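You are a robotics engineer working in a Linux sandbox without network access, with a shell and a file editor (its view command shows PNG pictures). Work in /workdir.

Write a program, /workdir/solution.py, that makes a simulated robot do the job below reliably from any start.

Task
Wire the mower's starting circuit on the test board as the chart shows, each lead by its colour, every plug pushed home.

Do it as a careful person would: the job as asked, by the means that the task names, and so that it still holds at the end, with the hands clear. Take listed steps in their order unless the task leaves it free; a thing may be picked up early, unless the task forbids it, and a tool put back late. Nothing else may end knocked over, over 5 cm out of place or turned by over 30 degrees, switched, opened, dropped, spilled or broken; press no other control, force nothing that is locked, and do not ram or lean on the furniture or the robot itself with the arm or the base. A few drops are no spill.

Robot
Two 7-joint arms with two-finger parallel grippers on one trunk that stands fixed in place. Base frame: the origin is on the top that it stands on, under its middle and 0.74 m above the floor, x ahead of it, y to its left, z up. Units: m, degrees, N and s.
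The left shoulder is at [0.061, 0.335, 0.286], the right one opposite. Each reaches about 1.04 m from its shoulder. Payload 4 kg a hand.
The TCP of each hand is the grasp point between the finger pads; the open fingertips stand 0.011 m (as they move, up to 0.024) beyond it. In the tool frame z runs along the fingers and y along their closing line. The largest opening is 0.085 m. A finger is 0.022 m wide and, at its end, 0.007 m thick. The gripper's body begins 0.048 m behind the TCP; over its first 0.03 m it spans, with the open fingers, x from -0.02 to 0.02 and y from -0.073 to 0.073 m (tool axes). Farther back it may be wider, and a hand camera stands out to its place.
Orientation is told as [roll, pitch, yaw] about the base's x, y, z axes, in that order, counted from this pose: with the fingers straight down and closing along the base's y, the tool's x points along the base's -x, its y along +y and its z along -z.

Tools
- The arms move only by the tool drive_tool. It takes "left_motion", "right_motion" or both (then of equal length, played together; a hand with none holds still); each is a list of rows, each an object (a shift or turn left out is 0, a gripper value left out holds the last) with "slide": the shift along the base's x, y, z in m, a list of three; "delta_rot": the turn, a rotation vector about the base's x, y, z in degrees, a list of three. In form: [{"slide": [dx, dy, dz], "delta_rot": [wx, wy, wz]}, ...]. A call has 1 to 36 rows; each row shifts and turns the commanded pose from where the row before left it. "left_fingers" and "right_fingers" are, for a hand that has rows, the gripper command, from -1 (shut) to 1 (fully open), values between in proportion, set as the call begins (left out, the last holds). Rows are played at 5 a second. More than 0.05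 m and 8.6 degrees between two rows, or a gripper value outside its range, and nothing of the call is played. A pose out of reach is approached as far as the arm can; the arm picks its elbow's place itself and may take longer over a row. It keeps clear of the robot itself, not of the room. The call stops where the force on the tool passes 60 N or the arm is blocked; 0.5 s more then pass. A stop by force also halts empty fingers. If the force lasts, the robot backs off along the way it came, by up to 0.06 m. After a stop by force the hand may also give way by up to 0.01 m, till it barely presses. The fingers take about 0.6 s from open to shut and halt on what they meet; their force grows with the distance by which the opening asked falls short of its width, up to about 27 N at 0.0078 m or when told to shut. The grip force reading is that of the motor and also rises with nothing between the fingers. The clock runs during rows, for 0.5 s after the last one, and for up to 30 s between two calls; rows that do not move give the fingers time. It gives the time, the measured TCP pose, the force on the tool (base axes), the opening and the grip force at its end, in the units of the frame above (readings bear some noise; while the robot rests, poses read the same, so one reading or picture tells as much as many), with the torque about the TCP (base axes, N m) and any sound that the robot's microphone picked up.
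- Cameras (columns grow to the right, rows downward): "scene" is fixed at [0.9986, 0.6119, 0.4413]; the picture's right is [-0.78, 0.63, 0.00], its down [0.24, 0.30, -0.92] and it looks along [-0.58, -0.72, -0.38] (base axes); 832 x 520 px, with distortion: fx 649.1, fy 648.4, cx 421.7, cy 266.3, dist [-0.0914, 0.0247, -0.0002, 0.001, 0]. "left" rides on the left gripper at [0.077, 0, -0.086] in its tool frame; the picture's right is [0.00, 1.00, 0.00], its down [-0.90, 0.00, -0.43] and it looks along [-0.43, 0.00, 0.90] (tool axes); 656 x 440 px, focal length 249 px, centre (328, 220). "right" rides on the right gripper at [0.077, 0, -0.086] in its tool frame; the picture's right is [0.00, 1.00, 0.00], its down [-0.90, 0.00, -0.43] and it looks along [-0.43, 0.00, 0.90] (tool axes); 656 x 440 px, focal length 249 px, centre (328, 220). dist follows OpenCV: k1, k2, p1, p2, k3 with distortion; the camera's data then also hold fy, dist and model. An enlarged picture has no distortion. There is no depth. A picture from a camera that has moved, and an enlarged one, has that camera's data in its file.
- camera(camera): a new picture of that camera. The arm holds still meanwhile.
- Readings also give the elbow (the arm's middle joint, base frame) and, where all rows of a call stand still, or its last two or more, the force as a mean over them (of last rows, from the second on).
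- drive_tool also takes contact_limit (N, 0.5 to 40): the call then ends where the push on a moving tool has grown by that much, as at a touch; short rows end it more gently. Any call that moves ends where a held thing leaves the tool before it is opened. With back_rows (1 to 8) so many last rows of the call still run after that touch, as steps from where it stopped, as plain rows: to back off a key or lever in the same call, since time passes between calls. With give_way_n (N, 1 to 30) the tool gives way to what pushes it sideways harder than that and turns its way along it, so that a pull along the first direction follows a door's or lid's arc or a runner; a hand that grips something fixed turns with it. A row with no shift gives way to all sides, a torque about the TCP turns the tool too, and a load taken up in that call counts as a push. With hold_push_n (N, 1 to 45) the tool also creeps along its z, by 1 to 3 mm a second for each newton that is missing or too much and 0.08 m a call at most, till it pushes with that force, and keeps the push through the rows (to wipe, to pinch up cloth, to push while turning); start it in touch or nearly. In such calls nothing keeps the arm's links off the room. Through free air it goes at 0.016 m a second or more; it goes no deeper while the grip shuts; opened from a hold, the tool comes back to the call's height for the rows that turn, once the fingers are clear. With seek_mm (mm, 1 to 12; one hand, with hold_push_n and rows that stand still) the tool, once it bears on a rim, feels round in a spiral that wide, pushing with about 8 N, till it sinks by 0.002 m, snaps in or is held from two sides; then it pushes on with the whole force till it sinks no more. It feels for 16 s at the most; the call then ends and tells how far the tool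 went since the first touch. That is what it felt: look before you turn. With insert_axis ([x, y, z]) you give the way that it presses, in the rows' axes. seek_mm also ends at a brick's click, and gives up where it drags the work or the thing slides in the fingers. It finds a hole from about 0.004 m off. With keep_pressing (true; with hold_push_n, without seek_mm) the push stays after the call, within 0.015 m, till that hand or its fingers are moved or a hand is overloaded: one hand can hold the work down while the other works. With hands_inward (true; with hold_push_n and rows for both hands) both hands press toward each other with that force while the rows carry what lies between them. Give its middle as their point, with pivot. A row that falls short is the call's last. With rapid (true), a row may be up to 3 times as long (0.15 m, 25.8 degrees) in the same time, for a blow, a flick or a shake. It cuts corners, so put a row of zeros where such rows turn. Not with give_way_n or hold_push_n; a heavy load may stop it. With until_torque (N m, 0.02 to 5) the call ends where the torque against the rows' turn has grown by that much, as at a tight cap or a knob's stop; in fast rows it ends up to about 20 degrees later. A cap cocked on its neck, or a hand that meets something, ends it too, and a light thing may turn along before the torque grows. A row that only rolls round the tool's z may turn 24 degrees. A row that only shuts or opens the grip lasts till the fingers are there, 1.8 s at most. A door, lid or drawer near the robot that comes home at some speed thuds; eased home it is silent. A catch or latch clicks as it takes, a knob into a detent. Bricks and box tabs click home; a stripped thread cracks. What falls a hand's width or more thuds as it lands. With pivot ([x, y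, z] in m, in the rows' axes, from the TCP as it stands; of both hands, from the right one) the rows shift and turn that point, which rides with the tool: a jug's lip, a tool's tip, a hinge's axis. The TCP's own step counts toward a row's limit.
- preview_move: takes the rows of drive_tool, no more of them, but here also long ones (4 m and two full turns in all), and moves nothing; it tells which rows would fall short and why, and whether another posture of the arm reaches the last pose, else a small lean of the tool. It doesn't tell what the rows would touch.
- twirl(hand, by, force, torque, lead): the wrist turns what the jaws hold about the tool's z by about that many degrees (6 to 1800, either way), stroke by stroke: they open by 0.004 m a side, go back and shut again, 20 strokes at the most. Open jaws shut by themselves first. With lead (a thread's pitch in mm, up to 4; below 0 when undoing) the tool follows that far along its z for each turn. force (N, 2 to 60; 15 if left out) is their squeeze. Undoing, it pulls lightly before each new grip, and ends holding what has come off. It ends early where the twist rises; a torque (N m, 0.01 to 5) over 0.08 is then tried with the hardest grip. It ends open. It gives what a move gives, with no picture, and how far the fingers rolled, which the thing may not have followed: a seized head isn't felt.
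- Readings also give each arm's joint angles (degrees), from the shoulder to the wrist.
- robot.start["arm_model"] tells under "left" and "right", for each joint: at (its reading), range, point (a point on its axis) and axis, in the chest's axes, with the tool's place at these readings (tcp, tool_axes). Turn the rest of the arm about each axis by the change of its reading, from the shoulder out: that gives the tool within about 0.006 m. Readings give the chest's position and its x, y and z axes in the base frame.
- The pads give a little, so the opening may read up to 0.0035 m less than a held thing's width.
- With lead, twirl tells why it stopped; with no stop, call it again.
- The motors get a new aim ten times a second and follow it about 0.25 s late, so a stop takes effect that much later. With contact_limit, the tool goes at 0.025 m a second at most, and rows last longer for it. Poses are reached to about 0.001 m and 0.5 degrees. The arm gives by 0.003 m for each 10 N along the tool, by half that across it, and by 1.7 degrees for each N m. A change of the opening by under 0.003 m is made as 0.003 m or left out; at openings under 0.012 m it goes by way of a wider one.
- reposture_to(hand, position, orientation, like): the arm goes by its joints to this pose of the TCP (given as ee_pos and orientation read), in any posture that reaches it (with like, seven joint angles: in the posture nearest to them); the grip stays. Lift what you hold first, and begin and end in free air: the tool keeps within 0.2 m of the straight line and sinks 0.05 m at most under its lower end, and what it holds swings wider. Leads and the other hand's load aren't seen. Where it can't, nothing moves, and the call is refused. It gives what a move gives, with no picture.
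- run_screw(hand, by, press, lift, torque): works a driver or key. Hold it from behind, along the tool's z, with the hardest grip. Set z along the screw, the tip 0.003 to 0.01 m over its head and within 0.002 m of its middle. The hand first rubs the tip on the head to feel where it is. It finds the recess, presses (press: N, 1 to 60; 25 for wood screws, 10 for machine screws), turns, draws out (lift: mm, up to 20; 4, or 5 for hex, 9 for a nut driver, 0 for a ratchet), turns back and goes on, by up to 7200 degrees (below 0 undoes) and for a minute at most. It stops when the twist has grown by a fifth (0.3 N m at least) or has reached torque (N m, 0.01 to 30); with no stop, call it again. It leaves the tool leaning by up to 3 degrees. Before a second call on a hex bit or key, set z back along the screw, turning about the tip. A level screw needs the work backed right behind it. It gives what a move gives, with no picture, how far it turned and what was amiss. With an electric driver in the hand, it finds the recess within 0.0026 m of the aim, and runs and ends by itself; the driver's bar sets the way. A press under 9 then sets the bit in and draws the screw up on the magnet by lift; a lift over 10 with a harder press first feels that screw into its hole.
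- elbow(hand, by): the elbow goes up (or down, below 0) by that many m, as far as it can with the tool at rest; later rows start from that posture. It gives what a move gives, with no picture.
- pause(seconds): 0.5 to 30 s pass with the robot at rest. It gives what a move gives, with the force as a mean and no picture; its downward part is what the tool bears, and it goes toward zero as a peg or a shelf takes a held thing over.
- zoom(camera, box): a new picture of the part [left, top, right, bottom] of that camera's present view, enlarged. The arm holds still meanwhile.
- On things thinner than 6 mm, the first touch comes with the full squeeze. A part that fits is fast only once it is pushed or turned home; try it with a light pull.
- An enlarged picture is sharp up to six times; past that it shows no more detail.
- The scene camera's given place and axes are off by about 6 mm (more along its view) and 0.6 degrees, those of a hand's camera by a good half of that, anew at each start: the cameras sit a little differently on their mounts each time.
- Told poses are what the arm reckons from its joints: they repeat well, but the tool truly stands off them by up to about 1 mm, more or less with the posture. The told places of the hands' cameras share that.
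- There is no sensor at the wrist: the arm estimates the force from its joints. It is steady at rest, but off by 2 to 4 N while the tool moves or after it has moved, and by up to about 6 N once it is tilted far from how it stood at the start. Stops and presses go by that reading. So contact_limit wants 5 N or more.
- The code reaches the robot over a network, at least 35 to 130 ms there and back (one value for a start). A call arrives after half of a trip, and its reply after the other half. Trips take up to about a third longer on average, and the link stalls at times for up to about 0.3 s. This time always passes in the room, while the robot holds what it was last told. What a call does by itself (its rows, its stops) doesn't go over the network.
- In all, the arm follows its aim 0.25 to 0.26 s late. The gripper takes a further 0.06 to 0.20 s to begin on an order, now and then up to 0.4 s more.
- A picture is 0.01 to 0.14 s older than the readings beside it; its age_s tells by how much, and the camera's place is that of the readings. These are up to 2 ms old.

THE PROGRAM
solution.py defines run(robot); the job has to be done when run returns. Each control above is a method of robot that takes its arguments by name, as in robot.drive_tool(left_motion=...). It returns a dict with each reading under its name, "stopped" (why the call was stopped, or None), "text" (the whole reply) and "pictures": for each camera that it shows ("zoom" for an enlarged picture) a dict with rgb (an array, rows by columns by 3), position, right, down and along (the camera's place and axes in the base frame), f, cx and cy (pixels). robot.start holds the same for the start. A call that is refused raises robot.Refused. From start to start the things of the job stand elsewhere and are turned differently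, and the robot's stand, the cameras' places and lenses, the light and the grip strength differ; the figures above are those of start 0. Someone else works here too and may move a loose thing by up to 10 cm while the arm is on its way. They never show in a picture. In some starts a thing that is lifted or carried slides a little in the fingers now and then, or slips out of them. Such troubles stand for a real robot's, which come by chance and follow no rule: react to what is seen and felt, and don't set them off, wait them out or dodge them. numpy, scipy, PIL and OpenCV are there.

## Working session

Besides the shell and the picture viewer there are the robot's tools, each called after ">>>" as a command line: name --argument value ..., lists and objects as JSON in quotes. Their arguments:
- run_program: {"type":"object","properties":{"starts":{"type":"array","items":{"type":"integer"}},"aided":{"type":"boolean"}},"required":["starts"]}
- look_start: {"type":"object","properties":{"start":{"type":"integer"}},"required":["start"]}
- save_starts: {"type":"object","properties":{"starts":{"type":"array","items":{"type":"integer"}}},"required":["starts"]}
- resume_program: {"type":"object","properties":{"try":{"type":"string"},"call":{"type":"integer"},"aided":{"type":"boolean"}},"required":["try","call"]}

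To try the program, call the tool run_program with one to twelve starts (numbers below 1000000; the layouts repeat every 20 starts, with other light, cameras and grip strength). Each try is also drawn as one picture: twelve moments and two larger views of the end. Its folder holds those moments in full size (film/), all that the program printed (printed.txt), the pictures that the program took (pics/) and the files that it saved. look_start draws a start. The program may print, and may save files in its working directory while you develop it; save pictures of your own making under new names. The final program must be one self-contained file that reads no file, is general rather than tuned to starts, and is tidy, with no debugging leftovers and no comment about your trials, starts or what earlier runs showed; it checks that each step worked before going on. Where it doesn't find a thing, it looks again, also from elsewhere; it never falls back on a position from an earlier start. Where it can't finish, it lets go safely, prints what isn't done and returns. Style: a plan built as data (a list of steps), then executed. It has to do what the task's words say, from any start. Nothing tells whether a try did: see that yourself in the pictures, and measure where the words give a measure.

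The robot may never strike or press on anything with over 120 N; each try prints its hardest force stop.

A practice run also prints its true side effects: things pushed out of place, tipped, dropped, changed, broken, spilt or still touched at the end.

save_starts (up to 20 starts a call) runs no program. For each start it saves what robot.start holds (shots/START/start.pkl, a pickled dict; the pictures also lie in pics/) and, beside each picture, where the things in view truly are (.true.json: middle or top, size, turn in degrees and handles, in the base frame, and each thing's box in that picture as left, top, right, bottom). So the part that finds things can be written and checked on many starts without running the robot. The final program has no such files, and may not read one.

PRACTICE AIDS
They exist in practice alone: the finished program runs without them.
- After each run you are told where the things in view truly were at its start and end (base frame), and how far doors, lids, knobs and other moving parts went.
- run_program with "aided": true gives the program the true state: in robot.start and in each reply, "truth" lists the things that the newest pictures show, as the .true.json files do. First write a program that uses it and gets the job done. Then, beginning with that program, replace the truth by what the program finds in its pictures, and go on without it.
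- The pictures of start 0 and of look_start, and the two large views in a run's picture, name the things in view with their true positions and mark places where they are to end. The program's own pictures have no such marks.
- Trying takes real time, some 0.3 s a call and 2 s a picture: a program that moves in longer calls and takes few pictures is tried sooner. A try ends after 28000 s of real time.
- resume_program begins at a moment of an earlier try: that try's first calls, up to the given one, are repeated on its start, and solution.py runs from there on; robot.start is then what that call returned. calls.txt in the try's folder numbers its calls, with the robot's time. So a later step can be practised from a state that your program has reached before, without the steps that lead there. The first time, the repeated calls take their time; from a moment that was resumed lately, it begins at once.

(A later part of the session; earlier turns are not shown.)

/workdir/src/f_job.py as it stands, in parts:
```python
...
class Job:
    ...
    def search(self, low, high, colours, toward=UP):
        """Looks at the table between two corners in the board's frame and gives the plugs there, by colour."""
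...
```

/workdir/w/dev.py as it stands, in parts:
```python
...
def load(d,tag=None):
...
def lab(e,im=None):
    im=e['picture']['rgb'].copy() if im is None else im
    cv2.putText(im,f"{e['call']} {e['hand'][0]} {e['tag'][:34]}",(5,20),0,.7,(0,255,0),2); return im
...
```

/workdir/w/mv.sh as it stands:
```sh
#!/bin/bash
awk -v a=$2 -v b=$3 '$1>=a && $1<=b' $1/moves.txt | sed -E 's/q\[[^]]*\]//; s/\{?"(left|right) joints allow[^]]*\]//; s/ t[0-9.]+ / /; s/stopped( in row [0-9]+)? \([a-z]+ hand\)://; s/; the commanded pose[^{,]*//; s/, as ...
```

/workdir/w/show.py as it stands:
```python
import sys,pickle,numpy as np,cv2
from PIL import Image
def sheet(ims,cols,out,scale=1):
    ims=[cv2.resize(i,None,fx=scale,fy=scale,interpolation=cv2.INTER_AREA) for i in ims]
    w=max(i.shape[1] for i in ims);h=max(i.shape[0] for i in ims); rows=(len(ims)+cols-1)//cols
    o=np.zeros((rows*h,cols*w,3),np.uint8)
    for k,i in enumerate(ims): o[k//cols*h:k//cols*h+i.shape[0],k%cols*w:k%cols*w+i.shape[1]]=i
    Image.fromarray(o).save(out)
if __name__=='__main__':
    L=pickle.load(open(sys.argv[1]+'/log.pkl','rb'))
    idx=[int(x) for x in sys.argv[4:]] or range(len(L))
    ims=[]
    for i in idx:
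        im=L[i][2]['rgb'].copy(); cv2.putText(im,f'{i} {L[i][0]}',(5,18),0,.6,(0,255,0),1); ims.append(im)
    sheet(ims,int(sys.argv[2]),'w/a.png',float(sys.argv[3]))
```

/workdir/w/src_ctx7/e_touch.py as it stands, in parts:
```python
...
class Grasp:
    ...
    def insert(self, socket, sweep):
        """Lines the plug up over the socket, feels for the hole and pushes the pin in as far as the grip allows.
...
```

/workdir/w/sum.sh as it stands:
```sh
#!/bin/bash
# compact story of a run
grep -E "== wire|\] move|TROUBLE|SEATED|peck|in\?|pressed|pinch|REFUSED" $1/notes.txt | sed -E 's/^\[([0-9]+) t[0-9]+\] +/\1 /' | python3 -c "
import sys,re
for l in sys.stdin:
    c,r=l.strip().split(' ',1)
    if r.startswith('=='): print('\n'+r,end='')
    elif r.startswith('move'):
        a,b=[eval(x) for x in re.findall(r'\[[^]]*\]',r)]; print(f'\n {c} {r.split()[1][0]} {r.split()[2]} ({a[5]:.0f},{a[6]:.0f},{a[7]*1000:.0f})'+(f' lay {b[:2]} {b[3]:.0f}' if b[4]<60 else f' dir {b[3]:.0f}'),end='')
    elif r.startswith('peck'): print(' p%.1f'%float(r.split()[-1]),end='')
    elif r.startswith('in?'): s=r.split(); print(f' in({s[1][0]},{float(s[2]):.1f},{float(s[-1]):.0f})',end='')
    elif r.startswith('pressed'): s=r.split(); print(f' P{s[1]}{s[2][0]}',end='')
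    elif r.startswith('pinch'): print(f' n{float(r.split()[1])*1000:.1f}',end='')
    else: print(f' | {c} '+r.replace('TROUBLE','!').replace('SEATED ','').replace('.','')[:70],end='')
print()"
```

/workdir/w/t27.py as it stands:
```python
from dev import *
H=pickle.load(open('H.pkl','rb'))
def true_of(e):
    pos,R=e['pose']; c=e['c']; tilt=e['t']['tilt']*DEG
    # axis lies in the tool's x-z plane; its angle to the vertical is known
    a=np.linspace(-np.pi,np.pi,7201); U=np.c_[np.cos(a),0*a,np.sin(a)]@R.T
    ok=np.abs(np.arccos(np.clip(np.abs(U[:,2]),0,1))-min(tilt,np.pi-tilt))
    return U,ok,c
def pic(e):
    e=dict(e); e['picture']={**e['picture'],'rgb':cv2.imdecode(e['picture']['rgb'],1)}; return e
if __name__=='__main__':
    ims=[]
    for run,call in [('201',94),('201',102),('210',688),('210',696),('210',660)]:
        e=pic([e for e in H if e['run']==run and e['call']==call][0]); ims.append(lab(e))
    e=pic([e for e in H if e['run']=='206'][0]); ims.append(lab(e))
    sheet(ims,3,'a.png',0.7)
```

View /workdir/w/a.png

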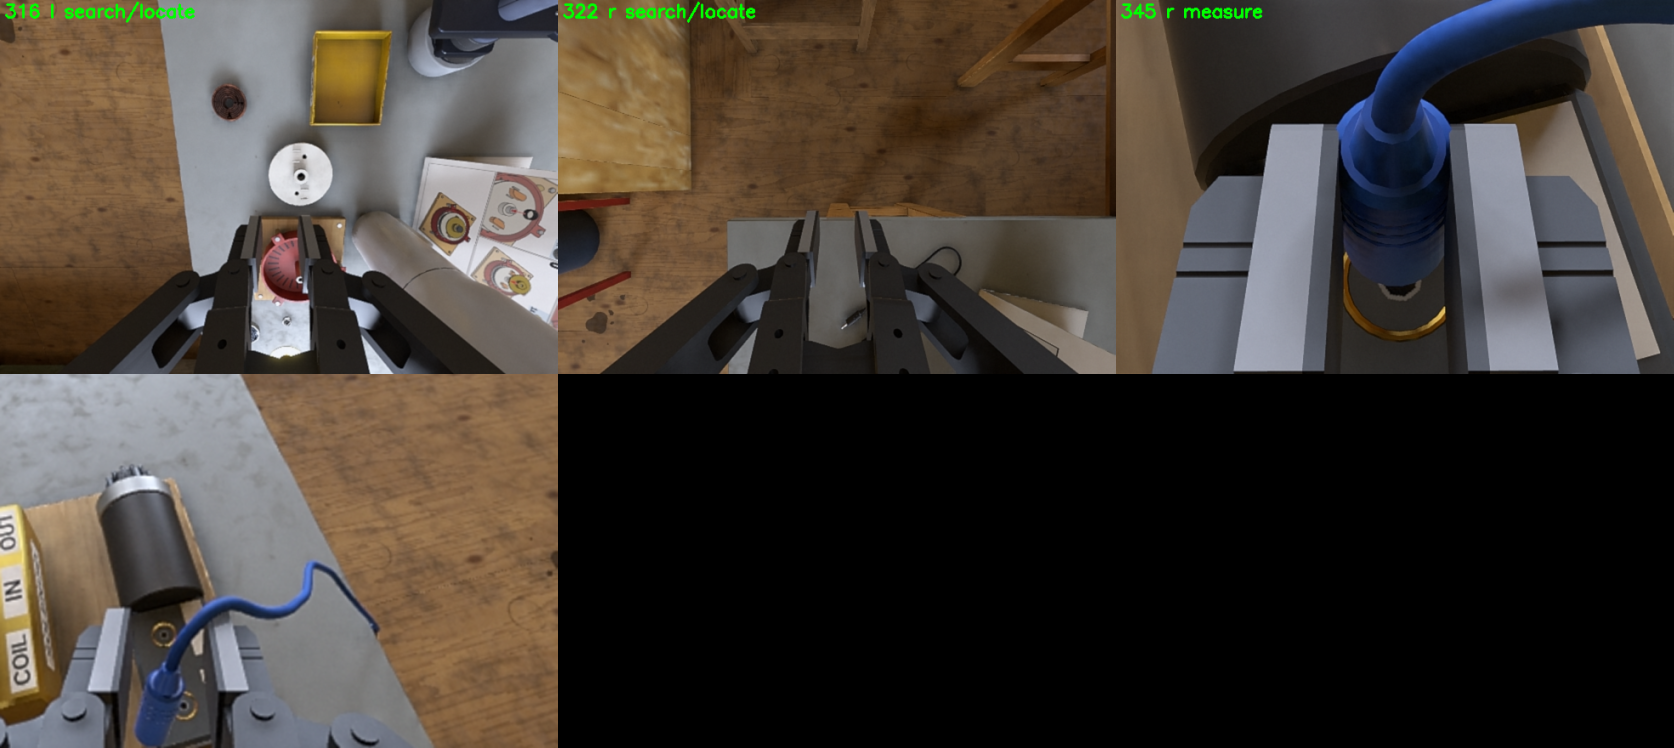

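```bash
cd /workdir && grep -E "^\[(264|324) " runs/023_start402/notes.txt | cut -c1-200; for s in 400 403 407 409 412; do echo "#### $s"; w/sum.sh runs/023_start$s | sed -E 's/ in\(T,[^)]*\)//g'; done
```

```text
[264 t459]    found blue TRUE 0.8 0.85 0.67 [0.15, 0.169, 0.006] -16 1
[264 t459]    option motor + True 1.3 inf None
[264 t459]    option motor + True 4.5 inf None
[264 t459]    option solenoid OUT True 16.1 1.9 left
[264 t459]    option motor + False 1.3 1.5 right
[264 t459] move right 1.5 [0.362, -0.33, 0.006, -16.0, -4.0, -25.0, 0.0, 0.0] [0.373, -0.519, 0.006, -106.0, 0.0, -25.0, 0.0, 0.0]
[324 t560]    option motor + True 1 0.8 right
[324 t560] move right 0.8 [0.38, -0.516, 0.006, -119.0, -2.0, 37.0, 180.0, 0.0] [0.266, -0.447, 0.074, -105.0, 90.0, 37.0, 180.0, 0.0]
#### 400

== wire the yellow lead
 80 r 1.5 (37,180,0) dir -15 p4.9 P10- P22s n6.7 | 118 solenoid COIL [0 0 0]
 127 l 1.1 (23,180,0) dir 45 p7.7 P22- n7.3 P32s n6.7 | 180 switch START [ 0 -0  0]
== wire the red lead
 189 r 1.6 (30,180,0) dir 60 p3.6 P10- P22s n7.3 | 227 battery + [ 0 -0  0]
 232 l 1.1 (41,0,0) dir 15 | 242 ! its plug lies askew
 242 l 1.2 (48,0,0) dir 0 p7.4 P22s n6.5 | 277 solenoid IN [0 0 0]
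== wire the blue lead
 284 r 1.1 (23,180,0) dir -30 p4.7 P10- n7.3 P32s n6.7 | 330 solenoid OUT [0 0 0]
 334 r 0.9 (23,180,0) dir -45 | 340 ! its plug lies askew
 340 r 0.8 (30,180,0) dir -45 p6.8 P22s n6.7 | 375 motor + [ 1 -0  0]
== wire the black lead
 380 r 1.7 (15,180,0) dir -105 p8.2 P22s n6.7 | 415 battery - [ 0 -0  0]
 420 r 0.7 (0,0,0) lay [0.573, -0.419] -35
 447 r 1.2 (30,180,0) dir -30 p3.6 P10- P22s n6.7 | 487 motor - [ 0 -0  0]
#### 403

== wire the yellow lead
 88 r 1.7 (30,180,0) dir -15 p3.5 P10- P22s n7.2 | 128 solenoid COIL [-0  0  0]
 137 l 1.3 (23,180,0) dir 45 | 144 ! its plug lies askew
 144 l 1 (30,180,0) dir 45 p5.4 P10- P22s n6.7 | 181 switch START [0 0 0]
== wire the red lead
 190 r 2.1 (23,180,0) dir 75 p6.2 P22s n6.7 | 228 battery + [0 0 0]
 235 l 1.2 (41,0,0) dir 15 p4.3 P10- P22s n6.4 | 277 solenoid IN [0 0 0]
== wire the blue lead
 282 r 1 (30,180,0) dir -15 p6.4 P22s n6.7 | 323 solenoid OUT [0 0 0]
 329 r 1 (23,180,0) dir -45 | 335 ! its plug lies askew
 335 r 0.9 (30,180,0) dir -45 p6.3 P22s n6.7 | 370 motor + [0 0 0]
== wire the black lead
 376 r 1.6 (15,180,0) dir -90 p4.5 P10- P22s n7.2 | 413 battery - [0 0 0]
 417 r 2.3 (23,180,0) dir -30 p7.0 P22s n6.7 | 452 motor - [0 0 0]
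#### 407

== wire the yellow lead
 78 r 2.4 (15,180,0) dir -15 p6.4 P22s n6.5 | 114 solenoid COIL [0 1 0]
 119 r 3.3 (-25,0,0) lay [0.393, -0.419] 37 | 125 ! its plug lies askew
 125 l 1.8 (23,180,0) dir 75 p7.1 P22s n6.8 | 172 switch START [0 1 0]
== wire the red lead
 182 r 1 (30,180,0) dir 15 p8.7 P22s n6.5 | 218 battery + [-0  1  0]
 223 r 1.4 (30,180,0) dir 0 | 230 ! its plug lies askew
 230 r 1 (30,180,0) dir 0 p6.1 P22s n7.2 | 266 solenoid IN [0 1 0]
== wire the blue lead
 272 l 1.8 (0,0,0) lay [0.371, -0.079] 42
 305 l 2.3 (30,180,0) dir 30 p4.1 P10- P22- n7.2 P32s n6.5 | 352 solenoid OUT [0 1 0]
 357 l 2.8 (15,180,7) dir 60 p5.3 P10- n7.6 P32s n6.8 | 404 motor + [0 1 0]
== wire the black lead
 412 r 1.1 (30,180,0) dir 30 p6.9 in(F,6.9,0) P22s n6.8 | 448 battery - [-0  1  1] | 453 ! no way was found to handle its plug | 460 ! no way was found to handle its plug
 460 r 3.2 (23,180,0) lay [0.114, -0.86] 195
 486 r 1.4 (23,180,0) dir 0 p5.5 P10- in(F,8.9,0) P22s n6.8 | 523 battery - [-0  1  0]
 528 r 1.7 (0,0,0) lay [0.194, -0.9] -97
 555 r 2 (23,180,0) dir -30 p7.4 P22s n6.8 | 592 motor - [0 1 0]
#### 409

== wire the yellow lead
 73 l 2.6 (30,180,0) dir 45 p3.6 P10- P22s n6.4 | 115 solenoid COIL [0 0 0]
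 128 r 4.1 (-40,180,0) lay [0.393, -0.438] 32
 162 r 1.6 (15,180,0) dir 30 | 168 ! its plug lies askew
 168 r 0.5 (23,180,0) dir 15 p6.2 P22s n7.2 | 203 switch START [ 0 -0  0]
== wire the red lead
 239 r 0.6 (30,180,0) dir -30 p5.8 P10- P22s n6.4 | 278 battery + [-0 -0  0]
 289 r 2.1 (15,180,0) dir 60 p4.1 P10- P22s n5.5 | 331 solenoid IN [ 0 -1  0]
== wire the blue lead
 339 r 1.8 (-25,0,0) lay [0.391, -0.058] 81
 369 l 2.2 (30,180,0) dir 30 p6.4 P22s n6.4 | 410 solenoid OUT [0 0 1]
 423 l 2.7 (-20,180,0) lay [0.292, -0.199] 49 | 430 ! its plug lies askew
 430 l 3 (15,180,7) dir 60 p7.3 n8.1 P32s n7.2 | 471 motor + [ 0 -0  0]
== wire the black lead
 480 r 1.2 (30,180,0) dir 15 p3.2 P10- p2.2 P10- p2.3 P10- p3.1 P10- P22- n11.9 P32- n6.4 | 561 battery - [ 95  27 101]
 568 r 1.1 (23,180,0) dir 0 p3.7 P10- P22- n7.5 P32s n7.2 | 618 motor - [ 0 -0  1]
 633 r 0.2 (60,180,0) dir 330 n0.0 | 666 ! no loose plug of it was found | 685 ! no loose plug of it was found
 685 r 1.7 (48,0,0) lay [0.314, -0.859] -15
 711 r 1.4 (41,0,0) dir -135 p7.2 P22s n6.4 | 747 battery - [-0 -0  0]
 753 r 2.5 (41,0,0) dir -30 | 760 ! its plug lies askew
 760 r 1.6 (30,180,0) dir -30 p8.1 in(F,8.1,0) P22s n6.4 | 794 motor - [ 0 -0  0]
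#### 412

== wire the yellow lead
 91 l 2.9 (37,180,0) dir -105 p2.9 P10- P22s n6.8 | 129 solenoid COIL [-0  0  0]
 143 l 1.3 (23,180,0) dir 45 p5.3 P10- P22s n7.2 | 181 switch START [0 0 0]
== wire the red lead
 190 r 2 (30,180,0) dir 105 p7.3 P22s n6.8 | 225 battery + [0 0 0]
 230 l 1.2 (23,180,0) dir 30 p5.5 P10- n8.0 P32s n7.2 | 273 solenoid IN [-0  0  0]
== wire the blue lead
 279 r 1.9 (30,180,0) dir -45 p2.8 P10- p5.7 P10- P22s n6.4 | 328 motor + [0 0 0] | 336 ! no way was found to handle its plug | 340 ! no way was found to handle its plug
 340 l 3.1 (37,180,0) lay [0.213, 0.461] 135
 374 r 2.7 (48,0,0) dir 150 p7.1 P22s n6.4 | 412 solenoid OUT [-0  0  0]
 429 r 1.2 (30,180,0) dir -30 | 438 ! its plug lies askew
 438 r 1.6 (23,180,0) dir -60 p5.8 P10- P22s n4.0 | 475 motor + [0 0 0]
== wire the black lead
 482 l 2.7 (41,0,0) dir 30 p0.4 P10- P22s n6.8 | 522 battery - [0 0 0]
 527 l 1.6 (30,180,0) dir 30 p6.8 P22s n7.2 | 562 motor - [0 0 0]
```

```bash
cd /workdir && w/mv.sh runs/023_start412 466 474 150; grep -E "^\[(46[6-9]|47[0-5]) " runs/023_start412/notes.txt | cut -c1-120; echo; w/mv.sh runs/023_start409 541 560 130;  grep -E "^\[(5[0-6][0-9]) " runs/023_start409/notes.txt | grep -E "held|peck|socket|in\?"| cut -c1-140; python3 - <<'E'
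import sys; sys.path.insert(0,'w')
from dev import *
L=[e for e in load('runs/023_start409') if 495<=e['call']<=562]
ims=[lab(e) for e in L if 'sight' in e['tag'] or 'seated' in e['tag']]+[lab(e) for e in L if 'measure' in e['tag']][-1:]
sheet(ims,3,'w/a.png',0.7)
E
```

```text
467 drive right [0.4782, 0.0334, 0.0772] [1.5, 71.1, -58.3] F[-0.5, -1.9, 16.8] op 0.012 41.4    , 'heard': 'snap'}
468 drive right [0.478, 0.0335, 0.0773] [1.3, 70.6, -58.6] F[0.6, 0.3, 8.0] op 0.012 41.9    }
469 drive right [0.478, 0.0334, 0.0773] [1.5, 70.7, -58.4] F[0.7, 1.5, 2.2] op 0.0224 0.0    }
470 drive right [0.4743, 0.0379, 0.0968] [0.2, 70.2, -59.7] F[1.1, -0.6, 0.9] op 0.0224 0.1    }
471 drive right [0.4751, 0.0385, 0.1002] [1.6, 70.2, -58.3] F[0.9, -0.9, -0.4] op 0.0224 0.2    }
472 drive right [0.476, 0.037, 0.1018] [1.5, 70.2, -58.5] F[1.7, -4.1, 2.7] op 0.004 38.4    }
473 drive right [0.4748, 0.0387, 0.1004] [1.5, 70.2, -58.5] F[1.3, -0.8, 0.1] op 0.022 0.1    }
474 drive right [0.5074, -0.0181, 0.1841] [1.4, 70.1, -58.5] F[0.6, -0.9, 0.5] op 0.022 0.0    }
[466 t806]    prior 1.16 err(along,y,w) [-1.1  0.2  1.2] tilt 0.8 true tilt 2 yaw -124.0 z 0.068
[466 t806]    held 1.13 err(along,y,w) [-1.1  0.1  1.2] tilt 0.5 true tilt 2 yaw -124.0 z 0.068
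[466 t806]    in? True 7.808 0.5453
[466 t806]       load [0. 0. 0.] [0. 0. 0.] 0.012
[467 t809]       load [-2.2 -3.4  7.6] [ 0.3  0.  -4.3] 0.012
[468 t811]    pressed 22 snap [-1.1 -1.2 -1.2]
[471 t816]    settle mm [ 0.3294  0.033  -0.1453]
[472 t817]    pinch 0.004
[475 t823] SEATED motor + [0. 0. 0.]
[475 t823] took 587 s real
[475 t823] == wire the black lead

541 drive right [0.1924, -0.6602, 0.1307] [-0.4, 66.4, 14.7] F[6.9, 1.7, 13.1] op 0.0119 36.3    }
542 drive right [0.1922, -0.6603, 0.1312] [-0.6, 66.0, 14.4] F[3.3, 1.1, 5.1] op 0.0119 37.1    }
544 drive right [0.1948, -0.6604, 0.1247] [-1.0, 66.2, 14.2] F[6.5, 2.4, 10.9] op 0.0119 36.5    }
545 drive right [0.1949, -0.6603, 0.1171] [-0.7, 66.2, 14.5] F[5.9, 0.9, 15.0] op 0.0119 36.7    }
546 drive right [0.1948, -0.6605, 0.1173] [-0.7, 66.0, 14.4] F[3.0, 0.5, 5.8] op 0.0119 36.6    }
547 drive right [0.1952, -0.6613, 0.1176] [-0.3, 65.6, 14.7] F[3.2, -0.6, 5.0] op 0.0223 0.1    }
548 drive right [0.1801, -0.663, 0.1506] [-0.5, 66.0, 14.5] F[3.4, 1.4, 1.4] op 0.0223 0.4    }
549 drive right [0.1799, -0.6646, 0.1515] [-0.5, 66.0, 14.5] F[2.8, 1.7, 0.3] op 0.0223 0.0    }
550 drive right [0.181, -0.6637, 0.1517] [-0.5, 65.9, 14.5] F[2.4, 0.8, 0.0] op 0.0223 0.2    }
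551 drive right [0.1805, -0.6636, 0.1522] [-1.0, 65.9, 14.4] F[2.2, -0.1, 0.3] op 0.0119 36.9    }
552 drive right [0.1806, -0.6636, 0.1436] [-1.1, 66.0, 14.3] F[3.2, 0.1, 4.5] op 0.0119 37.1    }
553 drive right [0.185, -0.6626, 0.1398] [-1.3, 66.4, 14.0] F[10.4, 4.1, 19.4] op 0.0116 36.6    }
554 drive right [0.1848, -0.6626, 0.1401] [-1.2, 66.2, 14.2] F[1.9, -0.4, 6.0] op 0.0116 37.0    }
555 drive right [0.1847, -0.6627, 0.1391] [-1.2, 66.2, 14.2] F[1.9, 0.0, 1.6] op 0.0223 0.3    }
556 drive right [0.1796, -0.6633, 0.1475] [-1.2, 66.2, 14.2] F[2.5, 0.0, 0.4] op 0.0223 0.1    }
557 drive right [0.1805, -0.6641, 0.1475] [-1.2, 66.2, 14.2] F[2.1, 0.0, 0.6] op 0.0223 0.0    }
558 drive right [0.1805, -0.664, 0.1474] [-1.2, 66.2, 14.2] F[2.1, 0.0, 0.7] op 0.0064 35.1    }
559 drive right [0.1804, -0.664, 0.1474] [-1.2, 66.2, 14.2] F[2.1, -0.1, 0.6] op 0.022 0.0    }
560 drive right [0.2427, -0.6466, 0.2358] [-1.4, 66.0, 14.1] F[1.4, -0.3, -1.8] op 0.022 0.2    }
[501 t850]    held 0.91 err(along,y,w) [3.3 1.3 2.6] tilt 12.2 true tilt 4 yaw 105.0 z 0.136
[502 t850] socket 0.79 [ 0.4759 -0.0674 -0.1702]
[504 t856] peck [0. 0. 0.] depth 3.181
[512 t867]    held 0.89 err(along,y,w) [ 1.7 -0.4  3.2] tilt 6.2 true tilt 16 yaw 105.0 z 0.13
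[514 t871] peck [0. 0. 0.] depth 2.167
[520 t880]    held 0.86 err(along,y,w) [3.5 0.5 6.8] tilt 5.6 true tilt 12 yaw 105.0 z 0.129
[522 t884] peck [-1.5455 -0.4141  0.    ] depth 2.308
[530 t896]    held 0.86 err(along,y,w) [6.6 0.1 8.2] tilt 9.3 true tilt 16 yaw 106.0 z 0.129
[534 t902] peck [1.5455 0.4141 0.    ] depth 3.149
[543 t914]    held 0.9 err(along,y,w) [ 7.6 -0.4 11. ] tilt 5.7 true tilt 28 yaw 106.0 z 0.12
[543 t914]    in? True 9.16 5.715
```

View /workdir/w/a.png

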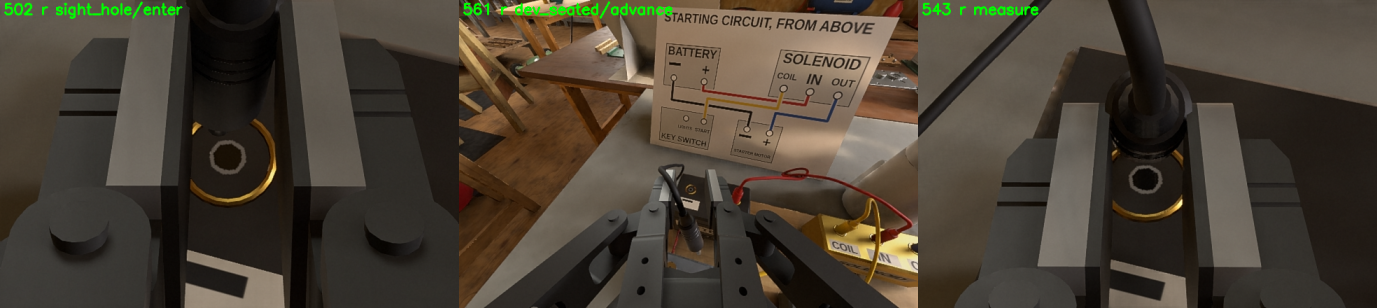

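```bash
cd /workdir && cat > w/heldstat.py <<'E'
import glob,re,sys
import numpy as np
rows=[]
for f in sorted(glob.glob(sys.argv[1]+'/notes.txt')):
    col=None
    for l in open(f):
        m=re.search(r'== wire the (\w+)',l)
        if m: col=m[1]
        m=re.search(r'\[(\d+) .* (held|prior) ([\d.]+) err\(along,y,w\) \[(.*?)\] tilt ([\d.]+) true tilt (\d+)',l)
        if m:
            e=np.array(m[4].split(),float); t=float(m[6]); t=min(t,180-t)
            if m[2]=='prior': p=(e,abs(float(m[5])-t)); continue
            rows.append((f[5:17],int(m[1]),col,float(m[3]),e,abs(float(m[5])-t),p))
for col in ('yellow','red','blue','black'):
    r=[x for x in rows if x[2]==col]; s=np.array([x[3] for x in r]); bad=np.array([abs(x[4][2])>2.5 or x[5]>4 for x in r])
    print(col,len(r),'score pct',np.percentile(s,[5,25,50]),'bad',bad.sum())
for x in rows:
    if abs(x[4][2])>2.5 or x[5]>4 or x[3]<0.9: print(x[:4],x[4],round(x[5]),'prior',x[6][0],round(x[6][1]))
E
python3 w/heldstat.py 'runs/02[1-3]*'; cat w/held5.py | head -40
```

```text
yellow 51 score pct [1.055 1.155 1.22 ] bad 5
red 43 score pct [1.105 1.22  1.29 ] bad 0
blue 47 score pct [0.976 1.16  1.23 ] bad 2
black 75 score pct [0.854 0.93  0.98 ] bad 10
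('022_start310', 462, 'black', 0.94) [ 2.9 -0.1  1.4] 7 prior [ 1.5 -0.2  0.1] 1
('023_start400', 145, 'yellow', 1.15) [ 4.2  0.5 -3.2] 2 prior [ 6.5  0.3 -0.3] 0
('023_start400', 154, 'yellow', 1.45) [ 4.5  0.2 -3.8] 0 prior [ 4.8  0.4 -4.1] 1
('023_start400', 158, 'yellow', 1.43) [ 3.7 -0.1 -3.4] 2 prior [ 4.3  0.1 -4.1] 6
('023_start400', 432, 'black', 0.81) [-1.  -0.2 -0.5] 0 prior [-1.  -0.1 -1. ] 2
('023_start403', 429, 'black', 0.89) [-0.6  0.2 -0.2] 0 prior [-1.  -0.2 -1. ] 1
('023_start403', 442, 'black', 0.88) [-0.   0.1 -0.3] 0 prior [-0.4  0.1 -0.2] 0
('023_start407', 146, 'yellow', 1.21) [ 3.2 -0.  -3.2] 1 prior [ 1.7 -0.2 -1.7] 0
('023_start407', 155, 'yellow', 1.11) [ 3.3 -0.9 -3.1] 1 prior [ 3.4 -0.8 -3.2] 0
('023_start407', 287, 'blue', 0.84) [0.3 0.2 0.1] 1 prior [-0.3  0.  -0.8] 0
('023_start407', 433, 'black', 0.87) [-1.6 -1.2  1.2] 1 prior [-1.  -1.   0.9] 1
('023_start407', 438, 'black', 0.87) [-0.3 -1.   0.4] 0 prior [-1.1 -1.   0.6] 1
('023_start407', 513, 'black', 0.84) [ 2.3 -1.   1.6] 7 prior [ 0.9 -1.2 -0. ] 1
('023_start407', 539, 'black', 0.89) [-0.2 -2.3  1.8] 1 prior [-0.4 -2.1  0.8] 13
('023_start409', 351, 'blue', 0.85) [-0.8 -0.4  0.4] 1 prior [-0.3 -0.3  0.8] 0
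('023_start409', 492, 'black', 0.7) [ 0.9  2.4 -1.3] 0 prior [ 0.3  2.2 -2.4] 0
('023_start409', 501, 'black', 0.91) [3.3 1.3 2.6] 8 prior [ 1.1  1.  -1.2] 4
('023_start409', 512, 'black', 0.89) [ 1.7 -0.4  3.2] 10 prior [3.  0.1 4.3] 16
('023_start409', 520, 'black', 0.86) [3.5 0.5 6.8] 6 prior [2.4 0.5 3.3] 12
('023_start409', 530, 'black', 0.86) [6.6 0.1 8.2] 7 prior [2.4 0.1 4.5] 16
('023_start409', 543, 'black', 0.9) [ 7.6 -0.4 11. ] 22 prior [ 3.7 -0.4  7. ] 28
('023_start409', 586, 'black', 1.13) [ 2.5  0.5 -3. ] 1 prior [ 6.4  0.9 -0.1] 3
('023_start409', 595, 'black', 1.13) [ 3.9  0.  -2.9] 0 prior [ 4.  -0.1 -3. ] 1
('023_start409', 786, 'black', 0.83) [1.9 0.3 1.9] 7 prior [ 1.2  0.  -0.2] 1
('023_start412', 293, 'blue', 0.99) [-0.8  0.8  1. ] 6 prior [-2. -0.  0.] 0
('023_start412', 302, 'blue', 1.2) [ 2.6 -0.7  2.3] 12 prior [ 0.3 -0.   0.7] 7
from t27 import *
rnd=np.random.default_rng(int(sys.argv[1])); out=[]; t0=time.time()
big=len(sys.argv)>2
for k,e in list(enumerate(H))[int(sys.argv[1])%2::2]:
    if e['grip'][0]<10: continue
    e=pic(e); v=viewof(e); pos,R=e['pose']; side=R[:,1]
    u=unit(e['cands'].mean(0)); m=e['c']-0.004*u; m=m-side*((m-pos)@side)
    w=np.cross(side,u); th=rnd.normal()*(5 if big else 3)*DEG
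    ex=Plug(0,m+rnd.normal()*0.001*w+(rnd.uniform(-.005,.005) if big else rnd.normal()*0.001)*u,u*np.cos(th)+w*np.sin(th))
    p=fit_held(v,e['colour'],ex,side)
    errs=[((p.middle+0.029*p.axis-e['c']-0.025*cu), np.cross(cu,p.axis)@side/DEG,cu) for cu in e['cands']]
    tip,da,cu=min(errs,key=lambda x:abs(x[1]))
    out.append((k,np.array([tip@cu,tip@np.cross(side,cu),tip@side])*1000,da,p,ex,(u@v.axes[2]),e['colour']))
pickle.dump(out,open(f'held_{sys.argv[1]}.pkl','wb')); print((time.time()-t0)/len(out))
```

```bash
cd /workdir; ls; wc -l src/*.py; cat build.py; ls runs | tail -20
```

```text
build.py
pics
resume.txt
runs
shots
solution.py
src
start0
w
   172 src/a_model.py
   320 src/b_vision.py
   274 src/b_vision2.py
   173 src/c_arm.py
   224 src/d_rig.py
   263 src/e_plan.py
   297 src/e_touch.py
   377 src/f_job.py
    40 src/g_run.py
   195 src/z_dev.py
  2335 total
import glob,sys
files=sorted(glob.glob('/workdir/src/[a-y]*.py'))
if len(sys.argv)>1 and sys.argv[1]=='dev': files.append('/workdir/src/z_dev.py')
open('/workdir/solution.py','w').write(''.join(open(f).read() for f in files))
compile(open('/workdir/solution.py').read(),'s','exec')
017_start212
017_start214
017_start215
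017_start217
018_start205
019_start304
019_start305
019_start306
019_start310
020_start310
021_start310
022_start310
023_start400
023_start401
023_start402
023_start403
023_start407
023_start408
023_start409
023_start412
```

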